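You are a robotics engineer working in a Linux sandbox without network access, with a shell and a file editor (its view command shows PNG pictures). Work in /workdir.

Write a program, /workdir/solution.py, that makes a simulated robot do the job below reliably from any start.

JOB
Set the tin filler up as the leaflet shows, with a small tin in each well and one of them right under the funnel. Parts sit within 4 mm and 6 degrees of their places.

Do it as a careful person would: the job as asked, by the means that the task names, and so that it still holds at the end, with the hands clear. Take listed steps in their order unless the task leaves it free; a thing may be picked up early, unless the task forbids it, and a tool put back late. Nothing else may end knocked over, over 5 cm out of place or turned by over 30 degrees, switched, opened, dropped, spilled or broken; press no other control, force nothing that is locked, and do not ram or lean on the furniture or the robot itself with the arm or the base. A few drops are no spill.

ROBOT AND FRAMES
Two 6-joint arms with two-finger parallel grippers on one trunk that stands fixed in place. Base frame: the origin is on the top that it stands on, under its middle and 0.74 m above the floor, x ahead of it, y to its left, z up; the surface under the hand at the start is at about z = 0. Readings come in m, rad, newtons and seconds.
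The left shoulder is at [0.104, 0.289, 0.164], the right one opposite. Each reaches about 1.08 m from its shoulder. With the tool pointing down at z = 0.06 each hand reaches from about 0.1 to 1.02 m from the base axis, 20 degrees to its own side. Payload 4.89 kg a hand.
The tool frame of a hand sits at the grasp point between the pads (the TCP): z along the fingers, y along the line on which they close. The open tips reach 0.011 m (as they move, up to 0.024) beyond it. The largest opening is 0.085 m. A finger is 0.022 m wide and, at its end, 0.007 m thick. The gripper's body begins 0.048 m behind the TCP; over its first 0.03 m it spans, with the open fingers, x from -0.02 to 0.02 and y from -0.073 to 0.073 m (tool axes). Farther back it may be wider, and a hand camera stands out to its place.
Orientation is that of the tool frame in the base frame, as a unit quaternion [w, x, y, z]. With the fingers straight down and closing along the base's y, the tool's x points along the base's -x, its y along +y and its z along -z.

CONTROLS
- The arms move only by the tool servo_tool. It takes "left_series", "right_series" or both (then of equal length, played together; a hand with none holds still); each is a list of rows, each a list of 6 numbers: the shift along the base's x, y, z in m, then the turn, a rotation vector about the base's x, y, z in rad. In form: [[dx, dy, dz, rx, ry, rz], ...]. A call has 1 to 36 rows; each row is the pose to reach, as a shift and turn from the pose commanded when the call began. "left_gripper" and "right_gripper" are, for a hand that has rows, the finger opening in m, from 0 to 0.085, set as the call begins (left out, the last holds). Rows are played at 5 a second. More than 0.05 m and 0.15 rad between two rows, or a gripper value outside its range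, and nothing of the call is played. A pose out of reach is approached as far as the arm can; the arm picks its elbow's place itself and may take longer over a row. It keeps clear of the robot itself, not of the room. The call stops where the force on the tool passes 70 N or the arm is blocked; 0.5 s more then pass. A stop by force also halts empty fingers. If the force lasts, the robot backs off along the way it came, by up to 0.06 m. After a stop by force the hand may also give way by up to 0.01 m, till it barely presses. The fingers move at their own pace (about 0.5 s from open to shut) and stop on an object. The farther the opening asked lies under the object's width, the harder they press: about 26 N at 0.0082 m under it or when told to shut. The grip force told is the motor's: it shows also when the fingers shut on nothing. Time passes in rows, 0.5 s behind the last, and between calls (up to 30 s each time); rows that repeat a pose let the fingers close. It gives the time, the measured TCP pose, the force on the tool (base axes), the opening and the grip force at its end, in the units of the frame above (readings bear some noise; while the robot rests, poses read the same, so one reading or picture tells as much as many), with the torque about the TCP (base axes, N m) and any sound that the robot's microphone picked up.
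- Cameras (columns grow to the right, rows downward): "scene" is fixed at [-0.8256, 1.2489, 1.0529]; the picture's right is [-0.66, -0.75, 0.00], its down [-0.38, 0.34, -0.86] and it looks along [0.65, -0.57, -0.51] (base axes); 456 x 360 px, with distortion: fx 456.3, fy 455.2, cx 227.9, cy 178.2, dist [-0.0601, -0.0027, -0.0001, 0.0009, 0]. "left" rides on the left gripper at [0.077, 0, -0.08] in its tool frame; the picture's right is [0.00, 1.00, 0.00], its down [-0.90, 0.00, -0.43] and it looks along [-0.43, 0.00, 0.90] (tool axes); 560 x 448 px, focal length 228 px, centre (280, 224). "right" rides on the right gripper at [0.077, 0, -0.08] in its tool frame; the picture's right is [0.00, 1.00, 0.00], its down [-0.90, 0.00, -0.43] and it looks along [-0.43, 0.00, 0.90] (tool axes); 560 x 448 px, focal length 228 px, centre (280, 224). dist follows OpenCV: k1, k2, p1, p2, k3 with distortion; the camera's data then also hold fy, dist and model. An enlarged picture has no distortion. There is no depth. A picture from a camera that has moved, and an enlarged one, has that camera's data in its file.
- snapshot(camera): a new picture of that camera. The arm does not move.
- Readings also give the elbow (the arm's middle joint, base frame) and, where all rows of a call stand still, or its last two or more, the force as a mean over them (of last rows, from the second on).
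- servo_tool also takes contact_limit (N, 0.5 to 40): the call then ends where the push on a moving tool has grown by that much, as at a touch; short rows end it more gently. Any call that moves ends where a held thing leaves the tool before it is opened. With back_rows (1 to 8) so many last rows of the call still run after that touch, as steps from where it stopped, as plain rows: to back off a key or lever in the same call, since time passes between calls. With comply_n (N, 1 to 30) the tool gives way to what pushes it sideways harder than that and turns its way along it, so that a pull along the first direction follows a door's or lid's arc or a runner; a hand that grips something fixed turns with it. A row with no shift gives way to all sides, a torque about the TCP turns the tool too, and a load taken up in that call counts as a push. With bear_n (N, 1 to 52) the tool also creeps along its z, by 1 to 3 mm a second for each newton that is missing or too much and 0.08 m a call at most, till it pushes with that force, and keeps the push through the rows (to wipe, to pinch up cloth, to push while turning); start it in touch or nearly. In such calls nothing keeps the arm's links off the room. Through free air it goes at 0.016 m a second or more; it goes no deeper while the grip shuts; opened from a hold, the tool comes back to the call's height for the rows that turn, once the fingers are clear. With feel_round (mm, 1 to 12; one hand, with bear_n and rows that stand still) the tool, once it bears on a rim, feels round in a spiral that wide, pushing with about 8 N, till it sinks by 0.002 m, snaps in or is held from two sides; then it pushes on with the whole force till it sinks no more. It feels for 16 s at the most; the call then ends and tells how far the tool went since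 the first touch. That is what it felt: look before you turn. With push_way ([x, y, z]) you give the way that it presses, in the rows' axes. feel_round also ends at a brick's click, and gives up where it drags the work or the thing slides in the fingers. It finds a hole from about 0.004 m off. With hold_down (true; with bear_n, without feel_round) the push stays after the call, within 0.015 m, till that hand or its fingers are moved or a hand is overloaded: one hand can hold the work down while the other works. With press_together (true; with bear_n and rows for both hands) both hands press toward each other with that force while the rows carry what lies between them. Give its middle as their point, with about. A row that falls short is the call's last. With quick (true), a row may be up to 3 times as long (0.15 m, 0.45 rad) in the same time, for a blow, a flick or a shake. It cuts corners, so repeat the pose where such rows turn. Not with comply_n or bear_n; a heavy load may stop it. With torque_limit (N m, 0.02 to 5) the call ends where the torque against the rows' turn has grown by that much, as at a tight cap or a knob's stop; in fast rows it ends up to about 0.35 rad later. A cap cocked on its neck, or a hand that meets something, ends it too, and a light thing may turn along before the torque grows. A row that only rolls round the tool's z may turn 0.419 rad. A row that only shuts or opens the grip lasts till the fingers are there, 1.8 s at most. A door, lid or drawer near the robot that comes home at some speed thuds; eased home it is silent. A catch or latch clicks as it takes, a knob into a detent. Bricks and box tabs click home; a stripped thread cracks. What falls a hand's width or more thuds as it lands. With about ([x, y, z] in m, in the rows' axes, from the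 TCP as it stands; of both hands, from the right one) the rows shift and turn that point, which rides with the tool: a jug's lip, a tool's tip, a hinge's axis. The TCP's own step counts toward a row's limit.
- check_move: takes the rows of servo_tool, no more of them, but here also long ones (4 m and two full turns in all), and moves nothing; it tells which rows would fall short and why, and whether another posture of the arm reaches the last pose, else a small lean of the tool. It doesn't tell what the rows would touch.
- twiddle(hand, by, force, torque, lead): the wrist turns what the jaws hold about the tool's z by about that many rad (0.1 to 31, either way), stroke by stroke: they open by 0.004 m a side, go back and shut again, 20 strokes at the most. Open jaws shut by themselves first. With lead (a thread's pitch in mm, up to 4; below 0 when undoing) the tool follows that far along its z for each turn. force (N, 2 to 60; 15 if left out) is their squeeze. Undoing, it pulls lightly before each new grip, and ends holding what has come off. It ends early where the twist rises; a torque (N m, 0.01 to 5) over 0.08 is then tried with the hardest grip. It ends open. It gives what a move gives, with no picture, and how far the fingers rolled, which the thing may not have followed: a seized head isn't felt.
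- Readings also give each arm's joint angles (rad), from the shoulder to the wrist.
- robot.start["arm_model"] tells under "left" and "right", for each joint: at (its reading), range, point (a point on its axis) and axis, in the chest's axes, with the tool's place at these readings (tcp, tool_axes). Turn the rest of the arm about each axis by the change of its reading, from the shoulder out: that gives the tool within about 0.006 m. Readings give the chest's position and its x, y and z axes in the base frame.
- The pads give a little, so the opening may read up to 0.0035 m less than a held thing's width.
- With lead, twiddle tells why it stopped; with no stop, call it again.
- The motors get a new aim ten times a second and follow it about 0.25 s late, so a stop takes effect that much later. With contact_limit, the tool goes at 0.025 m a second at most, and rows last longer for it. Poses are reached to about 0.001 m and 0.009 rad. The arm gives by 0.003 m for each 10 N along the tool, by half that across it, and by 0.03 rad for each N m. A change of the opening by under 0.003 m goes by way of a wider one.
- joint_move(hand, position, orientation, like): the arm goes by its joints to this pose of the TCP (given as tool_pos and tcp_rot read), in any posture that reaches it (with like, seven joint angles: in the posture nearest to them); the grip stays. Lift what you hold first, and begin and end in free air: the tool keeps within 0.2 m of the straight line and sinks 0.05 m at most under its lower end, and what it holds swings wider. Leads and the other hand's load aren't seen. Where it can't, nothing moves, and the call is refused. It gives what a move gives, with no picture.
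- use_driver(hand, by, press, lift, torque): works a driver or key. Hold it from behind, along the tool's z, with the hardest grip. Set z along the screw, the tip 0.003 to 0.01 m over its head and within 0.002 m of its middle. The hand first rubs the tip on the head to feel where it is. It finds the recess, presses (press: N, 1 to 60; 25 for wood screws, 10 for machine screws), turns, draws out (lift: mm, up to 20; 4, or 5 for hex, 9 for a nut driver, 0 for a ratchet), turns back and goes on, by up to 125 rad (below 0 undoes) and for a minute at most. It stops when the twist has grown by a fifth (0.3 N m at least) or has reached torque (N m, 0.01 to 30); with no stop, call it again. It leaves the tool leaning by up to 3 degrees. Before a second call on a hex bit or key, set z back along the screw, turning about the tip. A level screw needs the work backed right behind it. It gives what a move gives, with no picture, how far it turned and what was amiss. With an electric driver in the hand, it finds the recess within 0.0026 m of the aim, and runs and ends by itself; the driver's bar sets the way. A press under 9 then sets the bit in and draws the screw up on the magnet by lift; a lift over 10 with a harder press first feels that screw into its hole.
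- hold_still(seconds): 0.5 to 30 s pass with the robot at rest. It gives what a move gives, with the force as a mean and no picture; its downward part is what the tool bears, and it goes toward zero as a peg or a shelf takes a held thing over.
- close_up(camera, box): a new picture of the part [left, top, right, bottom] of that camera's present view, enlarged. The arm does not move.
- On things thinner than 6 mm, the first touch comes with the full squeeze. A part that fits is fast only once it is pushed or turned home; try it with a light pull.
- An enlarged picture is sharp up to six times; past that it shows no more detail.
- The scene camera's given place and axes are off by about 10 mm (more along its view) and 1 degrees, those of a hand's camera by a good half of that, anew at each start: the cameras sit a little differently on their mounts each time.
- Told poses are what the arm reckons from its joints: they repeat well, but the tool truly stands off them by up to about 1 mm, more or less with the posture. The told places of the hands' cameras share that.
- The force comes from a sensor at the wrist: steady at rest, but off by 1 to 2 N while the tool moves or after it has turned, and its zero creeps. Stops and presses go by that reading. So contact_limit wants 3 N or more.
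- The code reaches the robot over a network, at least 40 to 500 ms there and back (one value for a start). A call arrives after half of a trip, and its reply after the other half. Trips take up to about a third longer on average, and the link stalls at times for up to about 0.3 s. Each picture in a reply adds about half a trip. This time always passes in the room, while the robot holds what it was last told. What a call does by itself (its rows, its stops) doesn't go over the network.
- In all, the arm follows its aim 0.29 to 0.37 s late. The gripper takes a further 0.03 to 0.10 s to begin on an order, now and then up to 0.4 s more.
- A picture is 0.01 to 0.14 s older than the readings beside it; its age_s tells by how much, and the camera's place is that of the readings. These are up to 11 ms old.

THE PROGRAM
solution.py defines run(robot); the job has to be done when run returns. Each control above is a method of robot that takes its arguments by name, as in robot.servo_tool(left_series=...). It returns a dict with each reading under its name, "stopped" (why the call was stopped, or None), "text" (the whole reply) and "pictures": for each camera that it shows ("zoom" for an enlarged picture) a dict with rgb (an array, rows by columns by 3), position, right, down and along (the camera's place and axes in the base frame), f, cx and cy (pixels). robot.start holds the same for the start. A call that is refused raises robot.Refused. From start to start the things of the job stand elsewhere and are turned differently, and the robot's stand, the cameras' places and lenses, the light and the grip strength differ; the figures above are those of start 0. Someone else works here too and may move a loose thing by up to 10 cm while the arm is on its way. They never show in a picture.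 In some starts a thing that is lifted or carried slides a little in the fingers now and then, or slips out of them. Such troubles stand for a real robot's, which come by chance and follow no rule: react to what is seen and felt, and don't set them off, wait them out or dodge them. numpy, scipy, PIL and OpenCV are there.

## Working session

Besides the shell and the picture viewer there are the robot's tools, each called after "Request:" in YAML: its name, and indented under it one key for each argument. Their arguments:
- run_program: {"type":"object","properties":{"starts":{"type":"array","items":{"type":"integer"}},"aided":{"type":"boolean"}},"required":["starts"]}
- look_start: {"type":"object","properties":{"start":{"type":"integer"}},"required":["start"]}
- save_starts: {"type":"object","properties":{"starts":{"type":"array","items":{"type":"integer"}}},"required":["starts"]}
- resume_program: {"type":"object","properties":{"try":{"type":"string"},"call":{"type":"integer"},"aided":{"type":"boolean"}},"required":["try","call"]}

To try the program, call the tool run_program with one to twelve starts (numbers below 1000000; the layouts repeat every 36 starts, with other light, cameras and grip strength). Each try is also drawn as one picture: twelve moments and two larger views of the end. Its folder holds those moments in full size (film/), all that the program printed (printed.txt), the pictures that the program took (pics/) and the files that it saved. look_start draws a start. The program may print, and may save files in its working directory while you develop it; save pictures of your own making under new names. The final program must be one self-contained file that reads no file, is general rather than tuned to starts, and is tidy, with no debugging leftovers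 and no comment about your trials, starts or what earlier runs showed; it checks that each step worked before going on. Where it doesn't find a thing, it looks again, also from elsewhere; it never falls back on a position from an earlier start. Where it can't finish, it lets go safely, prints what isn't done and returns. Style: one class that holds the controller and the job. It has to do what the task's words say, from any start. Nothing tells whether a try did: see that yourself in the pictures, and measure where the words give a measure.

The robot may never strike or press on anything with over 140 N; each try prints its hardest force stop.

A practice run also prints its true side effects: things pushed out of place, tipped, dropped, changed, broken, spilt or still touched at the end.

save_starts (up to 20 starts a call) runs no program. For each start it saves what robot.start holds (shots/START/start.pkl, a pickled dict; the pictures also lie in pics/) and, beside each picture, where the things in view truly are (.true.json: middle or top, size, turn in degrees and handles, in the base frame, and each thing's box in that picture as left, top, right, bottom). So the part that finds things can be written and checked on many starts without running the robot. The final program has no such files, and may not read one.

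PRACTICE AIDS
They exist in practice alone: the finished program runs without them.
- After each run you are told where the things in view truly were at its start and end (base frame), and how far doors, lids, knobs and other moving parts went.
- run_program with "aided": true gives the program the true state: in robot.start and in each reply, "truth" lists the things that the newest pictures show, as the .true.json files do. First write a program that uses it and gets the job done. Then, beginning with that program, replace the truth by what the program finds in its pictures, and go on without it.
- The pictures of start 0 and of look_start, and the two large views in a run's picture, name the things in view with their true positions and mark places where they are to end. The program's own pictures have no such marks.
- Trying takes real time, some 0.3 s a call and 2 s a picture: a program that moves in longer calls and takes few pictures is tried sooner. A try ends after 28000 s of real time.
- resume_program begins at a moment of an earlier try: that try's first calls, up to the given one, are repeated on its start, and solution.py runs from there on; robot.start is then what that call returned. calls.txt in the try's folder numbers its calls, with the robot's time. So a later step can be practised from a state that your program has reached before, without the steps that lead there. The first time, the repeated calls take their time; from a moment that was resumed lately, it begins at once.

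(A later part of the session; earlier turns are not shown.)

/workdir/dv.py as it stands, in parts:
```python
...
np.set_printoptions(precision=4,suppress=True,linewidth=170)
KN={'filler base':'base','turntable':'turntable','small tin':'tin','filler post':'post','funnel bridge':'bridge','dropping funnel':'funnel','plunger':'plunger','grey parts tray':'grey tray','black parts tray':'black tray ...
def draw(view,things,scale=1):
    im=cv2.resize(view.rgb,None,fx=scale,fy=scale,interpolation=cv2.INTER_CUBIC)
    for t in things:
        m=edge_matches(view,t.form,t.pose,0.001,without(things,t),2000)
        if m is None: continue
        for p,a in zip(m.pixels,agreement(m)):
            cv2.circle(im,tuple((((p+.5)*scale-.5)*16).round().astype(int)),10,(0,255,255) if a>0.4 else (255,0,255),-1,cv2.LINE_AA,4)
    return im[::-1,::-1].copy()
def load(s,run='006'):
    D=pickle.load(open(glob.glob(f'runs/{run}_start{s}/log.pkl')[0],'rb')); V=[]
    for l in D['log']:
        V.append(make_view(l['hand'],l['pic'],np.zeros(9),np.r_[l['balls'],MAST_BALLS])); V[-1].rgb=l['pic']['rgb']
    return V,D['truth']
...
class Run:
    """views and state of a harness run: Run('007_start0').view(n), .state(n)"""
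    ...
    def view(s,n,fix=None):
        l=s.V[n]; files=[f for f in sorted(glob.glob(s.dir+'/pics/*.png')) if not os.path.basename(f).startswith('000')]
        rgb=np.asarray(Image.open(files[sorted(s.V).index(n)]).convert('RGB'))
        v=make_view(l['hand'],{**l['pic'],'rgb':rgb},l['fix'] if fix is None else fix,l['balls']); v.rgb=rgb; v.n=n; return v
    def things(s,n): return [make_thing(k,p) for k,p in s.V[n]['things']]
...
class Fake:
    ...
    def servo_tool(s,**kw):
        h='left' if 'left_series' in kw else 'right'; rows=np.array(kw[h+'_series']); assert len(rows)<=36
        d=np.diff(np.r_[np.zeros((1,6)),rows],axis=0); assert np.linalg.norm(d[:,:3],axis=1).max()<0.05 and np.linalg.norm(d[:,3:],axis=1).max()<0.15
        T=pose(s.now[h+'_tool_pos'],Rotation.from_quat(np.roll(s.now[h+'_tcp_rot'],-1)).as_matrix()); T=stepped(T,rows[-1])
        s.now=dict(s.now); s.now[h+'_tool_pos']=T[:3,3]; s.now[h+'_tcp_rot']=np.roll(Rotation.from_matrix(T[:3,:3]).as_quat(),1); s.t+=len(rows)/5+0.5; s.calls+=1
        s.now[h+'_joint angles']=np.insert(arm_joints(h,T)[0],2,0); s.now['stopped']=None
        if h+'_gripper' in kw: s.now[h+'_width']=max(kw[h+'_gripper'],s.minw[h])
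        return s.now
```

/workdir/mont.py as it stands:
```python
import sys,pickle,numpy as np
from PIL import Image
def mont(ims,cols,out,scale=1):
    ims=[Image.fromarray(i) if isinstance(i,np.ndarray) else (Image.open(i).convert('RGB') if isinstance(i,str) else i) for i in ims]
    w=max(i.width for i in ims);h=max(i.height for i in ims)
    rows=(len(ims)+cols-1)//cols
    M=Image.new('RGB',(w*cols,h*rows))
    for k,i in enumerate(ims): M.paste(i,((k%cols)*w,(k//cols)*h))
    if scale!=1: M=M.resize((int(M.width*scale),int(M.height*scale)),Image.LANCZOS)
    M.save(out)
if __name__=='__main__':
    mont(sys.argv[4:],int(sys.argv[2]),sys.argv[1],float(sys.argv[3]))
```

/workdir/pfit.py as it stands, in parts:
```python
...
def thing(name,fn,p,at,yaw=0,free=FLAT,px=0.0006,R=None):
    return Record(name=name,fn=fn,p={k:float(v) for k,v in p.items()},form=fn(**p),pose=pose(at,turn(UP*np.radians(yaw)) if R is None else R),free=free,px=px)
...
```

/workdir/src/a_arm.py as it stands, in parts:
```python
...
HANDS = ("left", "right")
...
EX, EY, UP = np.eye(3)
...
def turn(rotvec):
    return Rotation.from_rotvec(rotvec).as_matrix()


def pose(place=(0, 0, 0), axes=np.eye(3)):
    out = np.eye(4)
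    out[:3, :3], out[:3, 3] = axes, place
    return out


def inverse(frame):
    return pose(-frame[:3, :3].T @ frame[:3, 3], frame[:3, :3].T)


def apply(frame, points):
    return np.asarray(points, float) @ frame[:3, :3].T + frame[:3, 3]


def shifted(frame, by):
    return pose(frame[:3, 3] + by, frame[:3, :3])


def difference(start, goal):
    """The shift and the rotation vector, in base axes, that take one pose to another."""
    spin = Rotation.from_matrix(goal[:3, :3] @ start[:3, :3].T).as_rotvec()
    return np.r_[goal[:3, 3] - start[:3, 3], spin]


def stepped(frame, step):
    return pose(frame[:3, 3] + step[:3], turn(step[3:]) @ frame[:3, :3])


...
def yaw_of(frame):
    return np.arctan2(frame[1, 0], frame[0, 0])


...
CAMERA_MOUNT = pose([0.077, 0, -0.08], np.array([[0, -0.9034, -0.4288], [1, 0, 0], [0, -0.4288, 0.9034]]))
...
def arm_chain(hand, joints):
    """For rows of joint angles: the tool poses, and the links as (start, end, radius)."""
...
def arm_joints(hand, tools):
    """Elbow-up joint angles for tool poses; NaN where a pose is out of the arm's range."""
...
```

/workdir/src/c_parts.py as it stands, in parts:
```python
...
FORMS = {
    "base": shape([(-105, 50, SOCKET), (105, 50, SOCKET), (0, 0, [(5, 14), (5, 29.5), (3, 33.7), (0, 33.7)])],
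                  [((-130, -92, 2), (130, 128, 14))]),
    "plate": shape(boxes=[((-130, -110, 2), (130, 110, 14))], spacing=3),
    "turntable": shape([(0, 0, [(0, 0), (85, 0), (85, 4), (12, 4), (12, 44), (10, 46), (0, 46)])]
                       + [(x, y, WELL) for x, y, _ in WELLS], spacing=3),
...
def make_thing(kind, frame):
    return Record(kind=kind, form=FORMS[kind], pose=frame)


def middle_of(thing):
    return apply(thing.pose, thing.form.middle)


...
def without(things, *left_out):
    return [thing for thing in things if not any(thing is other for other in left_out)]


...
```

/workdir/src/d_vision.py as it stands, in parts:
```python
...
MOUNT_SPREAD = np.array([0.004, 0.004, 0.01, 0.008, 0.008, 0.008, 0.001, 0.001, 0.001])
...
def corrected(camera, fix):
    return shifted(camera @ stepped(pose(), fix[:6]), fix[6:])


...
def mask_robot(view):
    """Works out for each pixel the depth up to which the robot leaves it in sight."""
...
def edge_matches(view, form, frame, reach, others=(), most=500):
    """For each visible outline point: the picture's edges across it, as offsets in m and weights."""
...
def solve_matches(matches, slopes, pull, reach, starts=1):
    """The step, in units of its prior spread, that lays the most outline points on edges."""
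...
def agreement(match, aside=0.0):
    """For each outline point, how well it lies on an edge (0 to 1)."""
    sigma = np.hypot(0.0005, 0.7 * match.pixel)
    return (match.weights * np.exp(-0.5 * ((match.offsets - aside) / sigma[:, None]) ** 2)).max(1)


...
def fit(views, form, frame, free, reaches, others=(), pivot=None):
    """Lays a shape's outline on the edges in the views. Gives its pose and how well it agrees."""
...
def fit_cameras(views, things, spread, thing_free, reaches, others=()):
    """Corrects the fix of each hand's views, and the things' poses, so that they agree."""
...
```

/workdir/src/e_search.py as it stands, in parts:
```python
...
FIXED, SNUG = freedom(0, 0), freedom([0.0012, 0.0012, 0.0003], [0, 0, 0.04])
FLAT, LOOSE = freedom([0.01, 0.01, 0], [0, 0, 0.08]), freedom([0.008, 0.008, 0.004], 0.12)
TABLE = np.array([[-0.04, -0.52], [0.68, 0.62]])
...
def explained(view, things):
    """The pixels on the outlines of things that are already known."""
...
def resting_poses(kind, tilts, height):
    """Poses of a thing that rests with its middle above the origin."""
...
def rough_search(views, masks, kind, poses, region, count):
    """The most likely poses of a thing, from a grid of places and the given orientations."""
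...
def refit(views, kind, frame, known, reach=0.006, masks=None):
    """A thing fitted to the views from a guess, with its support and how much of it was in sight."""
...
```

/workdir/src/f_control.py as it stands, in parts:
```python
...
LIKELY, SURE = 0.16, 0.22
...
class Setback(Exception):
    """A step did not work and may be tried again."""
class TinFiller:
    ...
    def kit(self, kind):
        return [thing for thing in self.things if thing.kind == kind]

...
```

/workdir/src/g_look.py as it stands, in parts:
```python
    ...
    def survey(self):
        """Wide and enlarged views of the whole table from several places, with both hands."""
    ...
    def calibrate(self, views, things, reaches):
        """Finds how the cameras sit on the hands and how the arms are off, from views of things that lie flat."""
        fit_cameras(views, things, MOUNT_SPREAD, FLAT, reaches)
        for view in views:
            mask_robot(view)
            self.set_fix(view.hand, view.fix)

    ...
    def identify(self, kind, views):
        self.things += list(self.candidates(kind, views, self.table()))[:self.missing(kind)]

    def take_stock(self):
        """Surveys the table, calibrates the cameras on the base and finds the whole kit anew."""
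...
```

```bash
cd /workdir && cat > t23.py <<'E'
# calibration bench: disturb the told cameras of saved surveys
from dv import *
part,parts,reps,scale=int(sys.argv[1]),int(sys.argv[2]),int(sys.argv[3]),float(sys.argv[4])
if len(sys.argv)>5: exec(open(sys.argv[5]).read())
class Done(Exception): pass
runs=[d[5:] for d in sorted(glob.glob('runs/01[5679]_start*')) if d!='runs/017_start69']
np.set_printoptions(precision=1)
for i,name in list(enumerate(runs))[part::parts]:
    R=Run(name); ns=[n for n in sorted(R.V) if not R.V[n]['things']]; ref=R.V[max(R.V)]['fixes']
    if name.endswith('69') and os.path.exists('v/ref69.pkl'): ref=pickle.load(open('v/ref69.pkl','rb'))
    V=[R.view(n) for n in ns]; told=[v.told for v in V]
    for rep in range(reps):
        rng=np.random.default_rng(100*i+rep)
        want={h:np.r_[rng.normal(size=6)*[4,4,8,7,7,7]*scale/1000,ref[h][6:]] for h in HANDS}
        if name.endswith('69') and rep==0: want=ref
        for v,t in zip(V,told):
            v.told=t@stepped(pose(),ref[v.hand][:6])@inverse(stepped(pose(),want[v.hand][:6])); v.fix=np.zeros(9); v.camera=v.told.copy(); mask_robot(v)
        x=TinFiller(Fake(R.V[ns[0]]['now'])); x.survey=lambda:([v for v in V if v.f<240],[v for v in V if v.f>=240])
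        old=x.identify
        def ident(kind,views):
            if kind==globals().get('STOP','black tray'): raise Done
            old(kind,views)
        x.identify=ident; t0=time.time(); note=''
        try: x.take_stock()
        except Done: pass
        except Setback as e: note=str(e)
        P=np.array([[0,0,0.15],[0,0,0.3],[0.1,0.05,0.3],[-0.1,-0.05,0.3]])
        e=[max(np.linalg.norm((apply(inverse(corrected(v.told,want[h]))@corrected(v.told,x.fixes[h]),P)-P)[:,:2],axis=1).max() for v in V if v.hand==h)*1000 for h in HANDS]
        print(name,rep,'BAD' if max(e)>1.2 or note else 'ok',np.array(e),note,len(x.things),round(time.time()-t0),*([want[h][:6]*1000 for h in HANDS] if max(e)>1.2 else []),flush=True)
        if name.endswith('69') and rep==0: print('   69:',*[x.fixes[h]*1000 for h in HANDS]); pickle.dump(x.fixes,open('v/last69.pkl','wb'))
E
export OMP_NUM_THREADS=1 OPENBLAS_NUM_THREADS=1; (python3 t23.py 0 2 2 1.5 > v/c0.txt & python3 t23.py 1 2 2 1.5 > v/c1.txt; wait); cat v/c0.txt v/c1.txt | grep -c ' ok'; cat v/c0.txt v/c1.txt | grep -v ' ok'
```

```text
42
015_start19 1 BAD [14.5 15.4] the base was not found 0 2 [ -5.1   0.6  10.9 -10.4  -4.8 -17.2] [ 4.9  7.   6.1 -0.1 16.9  3. ]
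016_start20 0 BAD [10.3  2.1]  2 10 [ -2.5  -0.5  -8.9  -1.1 -17.2  -9.4] [-0.5  9.9 10.3  4.1  0.4  0.3]
017_start68 1 BAD [18.5 16.2]  2 9 [ -7.5 -13.3 -22.5  13.8  10.3 -15.5] [-14.2   1.9 -19.8  -0.6  -0.   -3.8]
   69: [ 0.9  2.8 -4.4 13.9 -4.4 -0.2 -1.8  1.1 -0.1] [-10.7  -0.2   4.4 -11.8   7.5  -1.9   1.8  -1.1  -0.3]
019_start39 0 BAD [14.8 25.3]  2 8 [  5.9  -9.5  -3.8   4.3  -8.8 -15.5] [11.4  2.1  0.6  8.   9.4 19.6]
```

```bash
cd /workdir && cat > v/var1.py <<'E'
def take_stock(self):
        wide, close = self.survey()
        masks = [explained(view, []) for view in wide]
        plate = make_thing("plate", rough_search(wide, masks, "plate", resting_poses("plate", [0], 0.002), TABLE, 1)[0])
        fit_cameras(wide + close, [plate], MOUNT_SPREAD*np.repeat([1,1,0],3), FLAT, (0.045, 0.03, 0.02, 0.012))
        self.calibrate(wide + close, [plate], (0.012, 0.006, 0.003, 0.0015))
        ways = [plate.pose @ pose(axes=turn(UP * yaw)) @ pose(-FORMS["base"].middle * EY) for yaw in (0, np.pi)]
        base = max((refit(close, "base", frame, [], 0.002) for frame in ways), key=lambda thing: thing.support)
        if base.support < SURE:
            raise Setback("the base was not found")
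        self.things = [base]
        self.identify("leaflet", wide)
        self.identify("grey tray", wide)
        self.calibrate(wide + close, [base, *self.kit("grey tray")], (0.012, 0.008, 0.006, 0.004, 0.003, 0.002, 0.002, 0.0015))
        print('   sup %.2f'%base.support, *['%.2f'%refit([v for v in close if v.hand in hs], "base", base.pose, [], 0.002).support for hs in (HANDS,HANDS[:1],HANDS[1:])],end=' ')
        self.identify("black tray",wide)
TinFiller.take_stock=take_stock
E
export OMP_NUM_THREADS=1 OPENBLAS_NUM_THREADS=1; (python3 t23.py 0 2 3 1.5 v/var1.py > v/c0.txt & python3 t23.py 1 2 3 1.5 v/var1.py > v/c1.txt; wait); cat v/c0.txt v/c1.txt | grep -c ' ok'; cat v/c0.txt v/c1.txt | grep -v ' ok'; cat v/c0.txt v/c1.txt | grep ' ok' | sort | head -5
```

```text
65
   sup 0.23 0.21 0.21 0.20 015_start19 1 BAD [1.5 4.9]  3 8 [ -5.1   0.6  10.9 -10.4  -4.8 -17.2] [ 4.9  7.   6.1 -0.1 16.9  3. ]
016_start20 0 BAD [8.4 5.8] the base was not found 0 2 [ -2.5  -0.5  -8.9  -1.1 -17.2  -9.4] [-0.5  9.9 10.3  4.1  0.4  0.3]
   69: [ 1.   2.8 -4.5 13.9 -4.4 -0.2 -1.8  1.1 -0.2] [-10.8  -0.4   4.6 -11.9   7.6  -1.8   1.8  -1.1  -0.1]
   sup 0.25 0.25 0.27 0.20 015_start18 2 BAD [13.  12.4]  1 7 [ -0.2  -3.9 -28.7  -2.1  -4.6  18.2] [  8.5   3.6  28.5  16.2   5.  -21.9]
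019_start70 2 BAD [10.3 15.7] the base was not found 0 3 [-1.2 -2.5 25.4 -9.6 11.5 -0.4] [ 5.7 -5.8  2.1  3.8 16.8 14.5]
   sup 0.52 0.52 0.46 0.55 016_start20 1 ok [0. 0.]  3 7
   sup 0.52 0.52 0.46 0.55 016_start20 2 ok [0. 0.]  3 7
   sup 0.53 0.53 0.47 0.56 015_start11 0 ok [0.  0.1]  3 10
   sup 0.53 0.53 0.47 0.56 015_start11 1 ok [0.  0.1]  3 10
   sup 0.53 0.53 0.47 0.56 015_start11 2 ok [0.  0.1]  3 8
```

```bash
cd /workdir && cat v/c0.txt v/c1.txt | grep -E ' 0 ok' | cut -c1-48 | sort | paste - - ; cat > t24.py <<'E'
from dv import *
R=Run('019_start69'); ns=[n for n in sorted(R.V) if not R.V[n]['things']]; ref=R.V[max(R.V)]['fixes']
n1=next(n for n in sorted(R.V) if R.V[n]['things']); T=R.things(n1)
V=[R.view(n,ref[R.V[n]['hand']]) for n in ns]
for v in V:
    r=fit([v],FORMS['base'],T[0].pose,FLAT,(0.004,0.002,0.0012)); print(v.n,v.hand,round(v.f),v.camera[:3,3].round(2),'%.2f %.2f'%(r.score,r.share),(difference(T[0].pose,r.pose)*1000).round(1))
mont([draw(v,T) for v in V if v.f>240][::4][:6],3,'v/a.png')
E
python3 t24.py
```

```text
   sup 0.53 0.53 0.47 0.56 015_start11 0 ok [0. 	   sup 0.54 0.54 0.54 0.49 017_start68 0 ok [0. 
   sup 0.54 0.54 0.55 0.50 019_start71 0 ok [0. 	   sup 0.54 0.54 0.58 0.47 019_start69 0 ok [0. 
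   sup 0.55 0.55 0.51 0.55 017_start66 0 ok [0. 	   sup 0.55 0.55 0.53 0.52 016_start24 0 ok [0. 
   sup 0.55 0.55 0.53 0.53 015_start16 0 ok [0. 	   sup 0.55 0.55 0.56 0.50 019_start39 0 ok [0. 
   sup 0.55 0.56 0.54 0.53 019_start43 0 ok [0. 	   sup 0.58 0.58 0.58 0.54 016_start22 0 ok [0.1
   sup 0.59 0.59 0.55 0.59 016_start27 0 ok [0.1	   sup 0.59 0.59 0.55 0.59 017_start65 0 ok [0. 
   sup 0.59 0.59 0.56 0.58 017_start67 0 ok [0. 	   sup 0.59 0.59 0.56 0.59 015_start17 0 ok [0. 
   sup 0.59 0.59 0.56 0.60 015_start18 0 ok [0. 	   sup 0.59 0.59 0.60 0.55 016_start23 0 ok [0. 
   sup 0.60 0.60 0.57 0.59 019_start70 0 ok [0. 	   sup 0.60 0.60 0.58 0.59 015_start21 0 ok [0. 
   sup 0.60 0.60 0.60 0.57 017_start64 0 ok [0. 	   sup 0.61 0.60 0.59 0.59 019_start42 0 ok [0. 
   sup 0.61 0.61 0.58 0.60 015_start19 0 ok [0. 	   sup 0.61 0.61 0.60 0.60 016_start25 0 ok [0. 
3 left 228 [0.41 0.36 0.41] 0.51 0.79 [-0.3  0.4  0.   0.   0.   1.2]
4 left 419 [0.41 0.36 0.41] 0.60 0.79 [-0.1 -0.3  0.   0.   0.   0. ]
5 left 421 [0.41 0.36 0.41] 0.71 0.44 [-0.1 -0.5  0.   0.   0.   0.3]
7 left 228 [0.4  0.26 0.41] 0.65 0.95 [-0.1 -0.1  0.   0.   0.  -0.1]
8 left 582 [0.4  0.26 0.41] 0.69 0.40 [ 0.3  0.4  0.   0.   0.  -2.6]
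9 left 497 [0.4  0.26 0.41] 0.69 0.15 [1.  0.3 0.  0.  0.  7.2]
10 left 464 [0.4  0.26 0.41] 0.64 0.95 [-0.1  0.1  0.   0.   0.  -1.1]
11 left 379 [0.4  0.26 0.41] 0.65 0.66 [ 0.  -0.   0.   0.   0.   0.6]
13 left 228 [0.28 0.04 0.41] 0.73 0.65 [-0.   0.   0.   0.   0.  -1.7]
14 left 576 [0.28 0.04 0.41] 0.00 0.00 [0. 0. 0. 0. 0. 0.]
15 left 414 [0.28 0.04 0.41] 0.73 0.34 [ 0.2  0.2  0.   0.   0.  -1.1]
16 left 576 [0.28 0.04 0.41] 0.00 0.00 [0. 0. 0. 0. 0. 0.]
17 left 414 [0.28 0.04 0.41] 0.79 0.65 [ 0.1  0.1  0.   0.   0.  -1.9]
20 left 228 [ 0.26 -0.24  0.41] 0.60 1.00 [-0.3 -0.3  0.   0.   0.  -1.2]
21 left 378 [ 0.26 -0.24  0.41] 0.73 0.49 [-0.1  0.1  0.   0.   0.  -1.8]
22 left 537 [ 0.26 -0.24  0.41] 0.76 0.63 [-0.   0.1  0.   0.   0.  -1.6]
23 left 416 [ 0.26 -0.24  0.41] 0.85 0.21 [-0.3  0.3  0.   0.   0.   0.2]
24 left 573 [ 0.26 -0.24  0.41] 0.75 1.00 [-0.1  0.1  0.   0.   0.  -1.1]
28 right 228 [ 0.41 -0.37  0.41] 0.62 0.44 [ 2.   5.8  0.   0.   0.  -0.9]
29 right 421 [ 0.41 -0.37  0.41] 0.41 0.07 [ 0.9 -4.9  0.   0.   0.  17.1]
31 right 228 [ 0.41 -0.25  0.41] 0.54 1.00 [0.4 0.1 0.  0.  0.  1.4]
32 right 518 [ 0.41 -0.25  0.41] 0.00 0.00 [0. 0. 0. 0. 0. 0.]
33 right 403 [ 0.41 -0.25  0.41] 0.65 0.52 [ 1.   1.2  0.   0.   0.  -4. ]
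34 right 486 [ 0.41 -0.25  0.41] 0.61 1.00 [0.3 0.8 0.  0.  0.  1.4]
36 right 228 [ 0.29 -0.04  0.41] 0.62 0.97 [-1.3 -0.3  0.   0.   0.   0.7]
37 right 455 [ 0.29 -0.04  0.41] 0.66 0.61 [-0.4 -0.3  0.   0.   0.   1.7]
38 right 455 [ 0.29 -0.04  0.41] 0.56 0.97 [-0.5 -0.3  0.   0.   0.   1.5]
41 right 228 [0.25 0.24 0.41] 0.67 0.99 [ 0.1 -0.4  0.   0.   0.   2.1]
42 right 497 [0.25 0.24 0.41] 0.65 0.52 [0.2 0.1 0.  0.  0.  2.4]
43 right 534 [0.25 0.24 0.41] 0.66 0.80 [0.1 0.1 0.  0.  0.  0.8]
44 right 377 [0.25 0.24 0.41] 0.70 0.85 [ 0.1 -0.3  0.   0.   0.   1.6]
```

View /workdir/v/a.png

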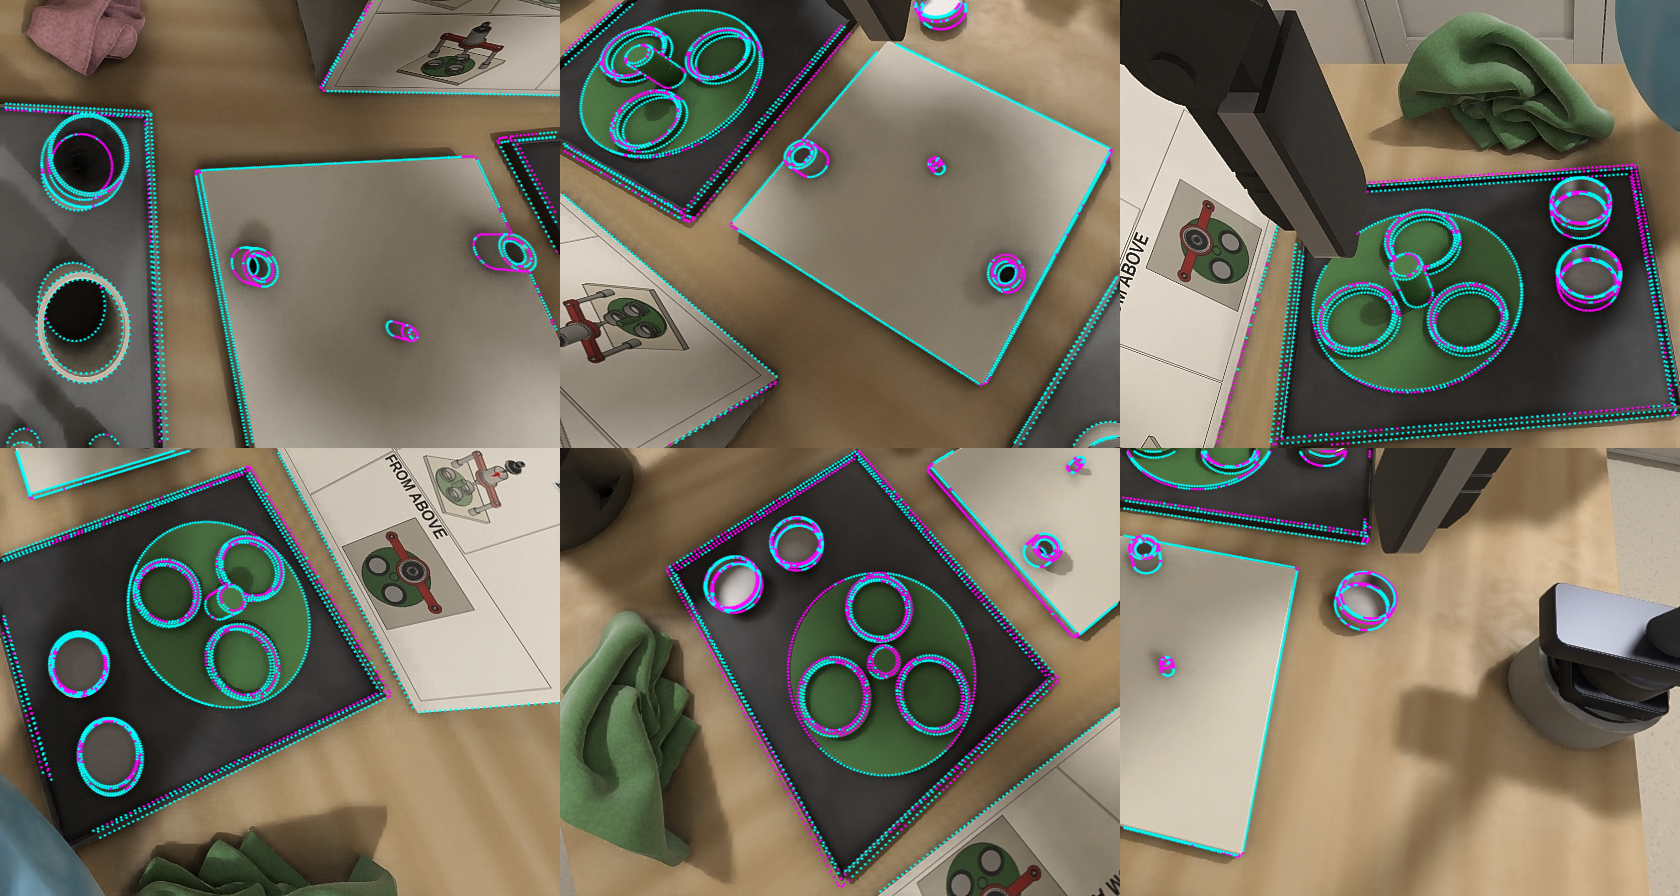

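```bash
cd /workdir && cat > v/var2.py <<'E'
STOP='bridge'
def take_stock(self):
        wide, close = self.survey(); views=wide+close
        masks = [explained(view, []) for view in wide]
        true=R.things(max(R.V))[0]
        for guess in rough_search(wide, masks, "plate", resting_poses("plate", [0], 0.002), TABLE, 8):
            for view in views: view.fix, view.camera = np.zeros(9), view.told
            plate = make_thing("plate", guess)
            fit_cameras(views, [plate], MOUNT_SPREAD*np.repeat([1,1,0],3), FLAT, (0.045, 0.03, 0.02, 0.012, 0.006, 0.003, 0.0015))
            ways = [plate.pose @ pose(axes=turn(UP * yaw)) @ pose(-FORMS["base"].middle * EY) for yaw in (0, np.pi)]
            base = max((refit(close, "base", frame, [], 0.002) for frame in ways), key=lambda thing: thing.support)
            print('[%.0f %.0f %.2f]'%(np.linalg.norm((guess[:3,3]-middle_of(true))[:2])*1000,(np.degrees(yaw_of(guess)-yaw_of(true.pose))+90)%180-90,base.support),end='')
            if base.support > 0.36: break
        else:
            raise Setback("the base was not found")
        self.calibrate(views, [base], (0.003,))
        self.things = [base]
        for kind in ("leaflet","grey tray","black tray","turntable"): self.identify(kind, wide)
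        self.calibrate(views, without(self.things,*self.kit('leaflet')), (0.012, 0.008, 0.005, 0.003, 0.002, 0.0015))
        print(*['%.2f'%refit([v for v in close if v.hand in hs], "base", base.pose, [], 0.002).support for hs in (HANDS[:1],HANDS[1:])],end=' ')
        self.identify("bridge",wide)
TinFiller.take_stock=take_stock
E
export OMP_NUM_THREADS=1 OPENBLAS_NUM_THREADS=1; (python3 t23.py 0 2 3 1.5 v/var2.py > v/c0.txt & python3 t23.py 1 2 3 1.5 v/var2.py > v/c1.txt; wait); cat v/c0.txt v/c1.txt | grep -c ' ok'; cat v/c0.txt v/c1.txt | grep -v ' ok'; cat v/c0.txt v/c1.txt | grep ' ok' | grep -F ']['; cat v/c0.txt v/c1.txt | grep ' ok' | grep -v -F '][' | sort -k3 | head -12
```

```text
66
[7 -3 0.45]0.58 0.45 019_start69 0 BAD [0.6 1.8]  5 13 [ 0.9  2.8 -4.4 13.9 -4.4 -0.2] [-10.7  -0.2   4.4 -11.8   7.5  -1.9]
   69: [ 1.   2.9 -4.6 14.1 -4.5 -0.5 -1.4  1.3 -0.1] [ -9.2  -0.1   3.8 -11.3   5.4  -1.5   1.4  -1.4  -0.1]
[8 -3 0.45]0.58 0.45 019_start69 1 BAD [0.6 1.8]  5 17 [  1.2  -7.4  21.  -12.5   7.5 -13.3] [ -9.5  -3.8 -10.7  -9.8  23.2   7.6]
[8 -3 0.45]0.58 0.45 019_start69 2 BAD [0.6 1.7]  5 14 [ 0.8 -7.6  1.5 -3.  10.6  7.6] [  4.3   2.   -1.7 -13.8  -8.9  -3.2]
[341 3 0.21][331 3 0.17][8 3 0.52]0.56 0.59 015_start19 1 ok [0.9 0.6]  5 14
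[321 5 0.21][3 -1 0.50]0.46 0.55 016_start20 0 ok [0.4 0.8]  5 14
[315 -21 0.23][328 -21 0.24][354 69 0.14][9 -3 0.54]0.54 0.59 015_start18 2 ok [0.6 0.6]  5 15
[292 0 0.16][6 0 0.55]0.57 0.59 019_start70 2 ok [0.3 0.2]  5 17
[25 1 0.46]0.46 0.56 015_start11 2 ok [0.2 0.5]  5 11
[13 1 0.47]0.46 0.56 015_start11 0 ok [0.2 0.5]  5 13
[7 1 0.47]0.46 0.56 015_start11 1 ok [0.2 0.5]  5 12
[3 -1 0.49]0.46 0.55 016_start20 2 ok [0.4 0.8]  5 13
[11 -2 0.49]0.53 0.53 019_start43 2 ok [0.5 0.2]  5 15
[3 -1 0.50]0.46 0.55 016_start20 1 ok [0.5 0.8]  5 12
[9 -5 0.50]0.50 0.55 017_start66 0 ok [0.2 0.2]  5 14
[9 1 0.50]0.50 0.55 017_start66 1 ok [0.2 0.2]  5 16
[4 -2 0.50]0.53 0.53 019_start43 0 ok [0.5 0.2]  5 14
[4 -2 0.50]0.53 0.53 019_start43 1 ok [0.6 0.1]  5 13
[7 -2 0.50]0.54 0.49 017_start68 0 ok [0.4 0.2]  5 17
[9 -2 0.50]0.54 0.49 017_start68 2 ok [0.4 0.2]  5 15
```

```bash
cd /workdir && cat > t24.py <<'E'
from dv import *
np.set_printoptions(precision=1)
R=Run(sys.argv[1]); ref=R.V[max(R.V)]['fixes']
ns=sorted(R.V); n1=next(n for n in ns if R.V[n]['things'])
def truefix(T):
    for t in T:
        if t.kind in('base','grey tray','black tray'):
            tr=[x for n in ns for x in R.V[n]['truth'] if KN.get(x['name'])==t.kind][0]
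            t.pose=shifted(t.pose,(tr['centre']-middle_of(t))*[1,1,0]); yield t
T=list(truefix(R.things(n1)))
for h in HANDS:
  V=[R.view(n,ref[h]) for n in ns if R.V[n]['hand']==h and not any(R.V[n]['held'].values())][:40]
  V=[v for v in V if sum((edge_matches(v,t.form,t.pose,0.002) or Record(share=0)).share for t in T)>0.2]
  f0=[v.f for v in V]; c0=[v.centre for v in V]
  for k in (0.98,0.99,1,1.01,1.02):
    for v,f in zip(V,f0): v.f=f*k; v.fix=ref[h].copy(); v.camera=corrected(v.told,v.fix)
    fit_cameras(V,T,MOUNT_SPREAD*np.repeat([1,1,2],3),FIXED,(0.012,0.008,0.005,0.003,0.002,0.0015))
    M=[m for v in V for t in T for m in [edge_matches(v,t.form,t.pose,0.002)] if m]
    print(h,len(V),k,'%.3f'%np.concatenate([agreement(m) for m in M]).mean(),V[0].fix*1000)
print({(R.V[n]['hand'],R.V[n]['pic']['f'],R.V[n]['pic']['cx'],R.V[n]['pic']['cy']) for n in ns if R.V[n]['pic']['f']<240}, R.V[ns[0]]['pic'].keys())
E
python3 t24.py 019_start69
```

```text
left 28 0.98 0.547 [ 1.   5.8  1.8 19.5 -4.9  0.4 -1.1 -0.8 -2. ]
left 28 0.99 0.570 [ 1.   4.  -1.2 16.3 -4.8  0.3 -1.1 -0.8 -0.8]
left 28 1 0.579 [ 1.1  2.2 -3.7 13.4 -4.8  0.1 -1.1 -0.8  0.7]
left 28 1.01 0.570 [ 0.9  0.8 -6.6 11.1 -4.3  0.  -1.  -0.9  1.7]
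left 28 1.02 0.547 [ 0.5 -0.5 -9.8  8.7 -3.5  0.1 -1.  -0.9  2.7]
right 27 0.98 0.439 [-9.6  7.6  8.3  3.   7.   0.7  1.5 -3.4 -3.3]
right 27 0.99 0.447 [-8.7  5.7  4.9 -0.9  5.1  0.4  1.4 -3.3 -2.9]
right 27 1 0.444 [-8.   1.2  3.2 -8.9  3.2 -1.2  1.6 -3.4 -0.8]
right 27 1.01 0.444 [ -8.3  -0.6   1.1 -12.    3.2  -1.4   2.   -3.3   0.2]
right 27 1.02 0.423 [ -9.1  -2.4  -3.  -16.3   4.5  -1.    2.2  -3.3   0. ]
{('right', 238.2, 266.9, 213.5), ('right', 237.1, 268.3, 214.6), ('right', 229.2, 278.0, 222.4), ('left', 227.6, 280.0, 224.0), ('left', 236.0, 277.9, 232.3), ('right', 227.6, 280.0, 224.0)} dict_keys(['position', 'right', 'down', 'along', 'f', 'cx', 'cy', 'age_s'])
```

```bash
cd /workdir && cat > t25.py <<'E'
exec(open('t24.py').read().split('for h in HANDS')[0])
for h in HANDS:
  V=[R.view(n,ref[h]) for n in ns if R.V[n]['hand']==h and not any(R.V[n]['held'].values())][:50]
  V=[v for v in V if sum((edge_matches(v,t.form,t.pose,0.002) or Record(share=0)).share for t in T)>0.2]
  for v in V: v.q=arm_joints(h,v.told@inverse(CAMERA_MOUNT))[0]; v.f0=v.f
  def cam(v,p):
    a,b=arm_chain(h,[v.q,v.q+p[9:15]])[0]
    return corrected(b@inverse(a)@v.told,p[:9])
  for name,sp in (('shift',np.r_[MOUNT_SPREAD,np.zeros(6)]),('joints',np.r_[MOUNT_SPREAD[:6],0,0,0,np.ones(6)*0.003]),('both',np.r_[MOUNT_SPREAD,np.ones(6)*0.003])):
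    p=np.r_[ref[h][:6],np.zeros(9)]; gone=np.zeros(15)
    for reach in (0.012,0.008,0.005,0.003,0.002,0.0015,0.0015):
      M=[];S=[]
      for v in V:
        v.camera=cam(v,p); J=np.array([difference(v.camera,cam(v,p+1e-5*e))/1e-5 for e in np.eye(15)]).T
        for t in T:
          m=edge_matches(v,t.form,t.pose,reach,(),300)
          if m: M.append(m); m.n=v.n; S.append(-np.c_[m.normals,np.cross(m.points-v.camera[:3,3],m.normals)]@J*sp)
      st=solve_matches(M,np.concatenate(S),gone,reach); gone+=st; p=p+st*sp
    print(h,name,'%.3f'%np.concatenate([agreement(m) for m in M]).mean(),p*1000)
  print([(v.n,round(100*np.concatenate([agreement(m) for m in M if m.n==v.n]).mean())) for v in V])
E
python3 t25.py 019_start69;  python3 t25.py 019_start43 | grep -v '^\['
```

```text
left shift 0.573 [ 1.1  2.1 -3.8 13.1 -4.9 -0.1 -1.  -0.8  0.5  0.   0.   0.   0.   0.   0. ]
left joints 0.552 [ 1.3  3.1 -4.5 14.6 -5.2 -0.5  0.   0.   0.   1.7 -3.   3.   1.6 -1.  -0. ]
left both 0.584 [ 1.2  2.1 -3.9 13.1 -5.4 -0.  -1.2 -0.3  0.5  0.2 -1.1  0.2  0.6 -0.7 -0.1]
[(3, 49), (4, 62), (5, 68), (7, 54), (8, 63), (9, 66), (10, 69), (11, 66), (13, 56), (14, 52), (15, 62), (16, 61), (17, 70), (20, 43), (21, 60), (22, 65), (23, 72), (24, 65), (86, 55), (170, 52), (173, 57), (175, 59), (177, 47), (179, 47), (181, 43), (198, 51), (201, 66), (204, 55), (207, 61), (209, 59), (211, 59), (228, 56), (231, 49), (235, 48), (238, 64), (240, 69), (243, 63), (245, 60)]
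right shift 0.440 [-8.1  1.2  3.3 -9.   3.4 -1.1  1.6 -3.4 -0.7  0.   0.   0.   0.   0.   0. ]
right joints 0.567 [-5.4  1.8  4.4 -7.2 -7.  -1.2  0.   0.   0.   3.4 -0.2 -1.1 -1.2 10.   1.2]
right both 0.570 [-5.4  1.7  4.4 -7.3 -6.7 -1.2 -0.1 -0.4  0.1  3.4  0.6 -1.6 -0.9  9.6  1.2]
[(28, 55), (29, 67), (31, 42), (32, 66), (33, 62), (34, 67), (36, 53), (37, 61), (38, 59), (41, 57), (42, 59), (43, 67), (44, 68), (46, 57), (49, 54), (52, 78), (54, 79), (56, 75), (85, 63), (114, 63), (142, 56), (171, 33), (199, 55), (229, 50), (233, 51), (298, 45), (323, 35)]
left shift 0.515 [ -4.1  -1.8  10.8   4.7 -15.3  -5.6   0.5   0.5   0.7   0.    0.    0.    0.    0.    0. ]
left joints 0.517 [ -4.1  -2.   10.9   4.4 -15.   -5.4   0.    0.    0.   -0.7   0.2  -2.2  -2.3   0.7   0. ]
left both 0.519 [ -4.2  -2.1  11.    4.4 -14.8  -5.7   0.3   0.4   0.3   0.2   0.4  -2.1  -2.    0.6   0.1]
right shift 0.497 [-1.3 -5.6  4.   6.4 -7.3 -0.8 -0.5  1.2  0.1  0.   0.   0.   0.   0.   0. ]
right joints 0.494 [-1.3 -5.1  3.7  7.  -6.7 -1.4  0.   0.   0.   0.3  2.6 -0.5  0.8 -1.9 -0.2]
right both 0.506 [-1.1 -5.4  4.   6.8 -7.2 -1.4 -0.4  0.9 -0.  -0.4  2.1 -1.3 -0.6 -0.9 -0.1]
```

```bash
cd /workdir && cp -r src src_bak_019 && cat > t26.py <<'E'
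# how well does the survey's calibration predict the later views?
from dv import *
np.set_printoptions(precision=1)
part,parts=int(sys.argv[1]),int(sys.argv[2])
runs=[d[5:] for d in sorted(glob.glob('runs/01[5679]_start*')) if d!='runs/017_start69']
def cam(v,p):
    a,b=arm_chain(v.hand,[v.q,v.q+p[9:15]])[0]
    return corrected(b@inverse(a)@v.told,p[:9])
for name in runs[::-1][part::parts]:
    R=Run(name); ref=R.V[max(R.V)]['fixes']; ns=sorted(R.V); n1=next(n for n in ns if R.V[n]['things'])
    S=[R.view(n,ref[R.V[n]['hand']]) for n in ns if n<n1]
    L=[R.view(n,ref[R.V[n]['hand']]) for n in ns if n>=n1 and not any(R.V[n]['held'].values())][::2]
    for v in S+L:
        v.q=np.delete(R.V[v.n]['now'][v.hand+'_joint angles'],2); v.J=np.array([difference(v.told,cam(v,1e-5*e))/1e-5 for e in np.eye(15)]).T
    out=[]
    for js,ss in ((0,0.001),(0.0015,0.0005),(0.003,0.0005),(0.003,0),(0.006,0.0005)):
        T=[t for t in R.things(n1) if t.kind in('base','grey tray','black tray','turntable')]
        sp=np.r_[MOUNT_SPREAD[:6],ss,ss,ss,np.ones(6)*js]; P=np.array([np.r_[ref[h][:6],np.zeros(9)] for h in HANDS]); gone=np.zeros(30+3*len(T))
        for reach in (0.008,0.005,0.003,0.002,0.0015,0.0015):
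            M=[];Z=[]
            for v in S:
                k=HANDS.index(v.hand); v.camera=cam(v,P[k])
                for i,t in enumerate(T):
                    m=edge_matches(v,t.form,t.pose,reach,without(T,t),300)
                    if m:
                        rows=np.zeros((len(m.points),len(gone))); rows[:,15*k:15*k+15]=-np.c_[m.normals,np.cross(m.points-v.camera[:3,3],m.normals)]@v.J*sp
                        rows[:,30+3*i:33+3*i]=np.c_[m.normals,np.cross(m.points-t.pose[:3,3],m.normals)]@FLAT; M.append(m); Z.append(rows)
            st=solve_matches(M,np.concatenate(Z),gone,reach); gone+=st; P=P+st[:30].reshape(2,15)*sp
            for i,t in enumerate(T): t.pose=stepped(t.pose,FLAT@st[30+3*i:33+3*i])
        A=[]
        for v in L:
            v.camera=cam(v,P[HANDS.index(v.hand)]); A+=[agreement(m) for t in T[:3] for m in [edge_matches(v,t.form,t.pose,0.002)] if m]
        tr=[x for n in ns for x in R.V[n]['truth'] if x['name']=='filler base'][0]
        out.append('%.3f/%.1f'%(np.concatenate(A).mean(),np.linalg.norm((middle_of(T[0])-tr['centre'])[:2])*1000))
    print(name,*out,flush=True)
E
export OMP_NUM_THREADS=1 OPENBLAS_NUM_THREADS=1; (python3 t26.py 0 2 > v/c0.txt & python3 t26.py 1 2 > v/c1.txt; wait); cat v/c0.txt v/c1.txt
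```

```text
019_start71 0.430/0.7 0.407/0.6 0.396/0.7 0.399/0.7 0.378/0.7
019_start69 0.426/2.1 0.487/0.8 0.484/0.8 0.486/0.8 0.428/0.8
019_start42 0.448/1.3 0.471/0.3 0.454/0.3 0.449/0.2 0.391/0.2
017_start68 0.489/0.4 0.469/0.2 0.438/0.2 0.433/0.1 0.366/0.3
017_start66 0.456/0.2 0.445/0.2 0.433/0.2 0.430/0.3 0.396/0.2
017_start64 0.526/0.7 0.528/0.5 0.525/0.6 0.514/0.5 0.480/0.6
016_start25 0.491/0.4 0.488/0.5 0.492/0.5 0.487/0.5 0.491/0.5
016_start23 0.461/0.7 0.439/0.8 0.433/0.8 0.433/0.9 0.395/0.9
016_start20 0.432/0.3 0.420/0.3 0.423/0.4 0.429/0.5 0.422/0.4
015_start19 0.447/1.6 0.469/1.0 0.449/1.0 0.421/1.1 0.399/1.0
015_start17 0.436/0.4 0.445/0.5 0.439/0.4 0.441/0.4 0.416/0.4
015_start11 0.418/0.9 0.412/0.6 0.409/0.6 0.408/0.6 0.360/0.6
019_start70 0.463/0.7 0.461/0.5 0.441/0.5 0.443/0.6 0.379/0.4
019_start43 0.423/1.0 0.416/0.6 0.373/0.6 0.388/0.6 0.290/0.6
019_start39 0.413/0.2 0.420/0.7 0.413/0.7 0.414/0.7 0.383/0.7
017_start67 0.466/1.3 0.454/0.7 0.406/0.7 0.397/0.8 0.356/0.8
017_start65 0.432/0.9 0.450/0.7 0.430/0.6 0.434/0.5 0.367/0.5
016_start27 0.420/0.9 0.443/0.6 0.439/0.6 0.438/0.5 0.424/0.6
016_start24 0.474/0.6 0.471/0.6 0.471/0.6 0.506/0.3 0.447/0.6
016_start22 0.450/0.6 0.446/0.5 0.441/0.5 0.442/0.4 0.429/0.5
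015_start21 0.451/0.9 0.463/0.7 0.441/0.8 0.438/0.9 0.364/0.8
015_start18 0.489/1.0 0.480/0.3 0.464/0.3 0.464/0.3 0.419/0.3
015_start16 0.458/0.6 0.454/1.1 0.443/1.2 0.446/1.1 0.376/1.1
```

```bash
cd /workdir && python3 - <<'E'
s=open('t26.py').read()
s=s.replace("    for v in S+L:","""    X=[R.view(n,ref[R.V[n]['hand']]) for n in [n for n in ns if n>=n1 and not any(R.V[n]['held'].values())][1::2]]; B=R.things(n1)
    for v in X: v.sc=sum((edge_matches(v,t.form,t.pose,0.002) or Record(share=0)).share for t in B if t.kind in('base','grey tray','black tray'))*((v.told@inverse(CAMERA_MOUNT))[2,2]>-0.95)
    for h in HANDS: S+=sorted([v for v in X if v.hand==h],key=lambda v:-v.sc)[:3]
    for v in S+L:""").replace("((0,0.001),(0.0015,0.0005),(0.003,0.0005),(0.003,0),(0.006,0.0005))","((0,0.001),(0.0008,0.0005),(0.0015,0.0005),(0.0015,0),(0.003,0))")
open('t27.py','w').write(s)
E
export OMP_NUM_THREADS=1 OPENBLAS_NUM_THREADS=1; (python3 t27.py 0 2 > v/c0.txt & python3 t27.py 1 2 > v/c1.txt; wait); cat v/c0.txt v/c1.txt | tr '/' ' ' | awk '{print; for(i=2;i<=NF;i++) s[i]+=$i; n++} END{for(i=2;i<=11;i++) printf "%.3f ",s[i]/n}' | (head -3; tail -1)
```

```text
Shell command timed out.
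Tool interaction exceeded 880.0 seconds.
```

```bash

```

```text
(no output)
```

```bash
cd /workdir; pkill -f t27.py; free -m; cat v/c0.txt v/c1.txt
```

```text
               total        used        free      shared  buff/cache   available
Mem:            3984         312        3742          13         106        3671
Swap:              0           0           0
019_start71 0.428/0.7 0.436/0.5 0.428/0.5 0.423/0.7 0.408/0.7
019_start69 0.431/2.0 0.487/0.8 0.489/0.7 0.483/0.7 0.482/0.7
019_start42 0.471/1.2 0.483/0.5 0.482/0.4 0.479/0.2 0.478/0.2
017_start68 0.487/0.4 0.481/0.2 0.477/0.1 0.473/0.2 0.470/0.2
019_start70 0.469/0.7 0.472/0.5 0.471/0.5 0.460/0.5 0.460/0.5
019_start43 0.466/1.0 0.476/0.7 0.477/0.6 0.487/0.6 0.486/0.6
019_start39 0.428/0.2 0.437/0.5 0.437/0.6 0.436/0.5 0.436/0.6
017_start67 0.478/1.3 0.470/0.8 0.468/0.8 0.452/0.9 0.447/0.9
```

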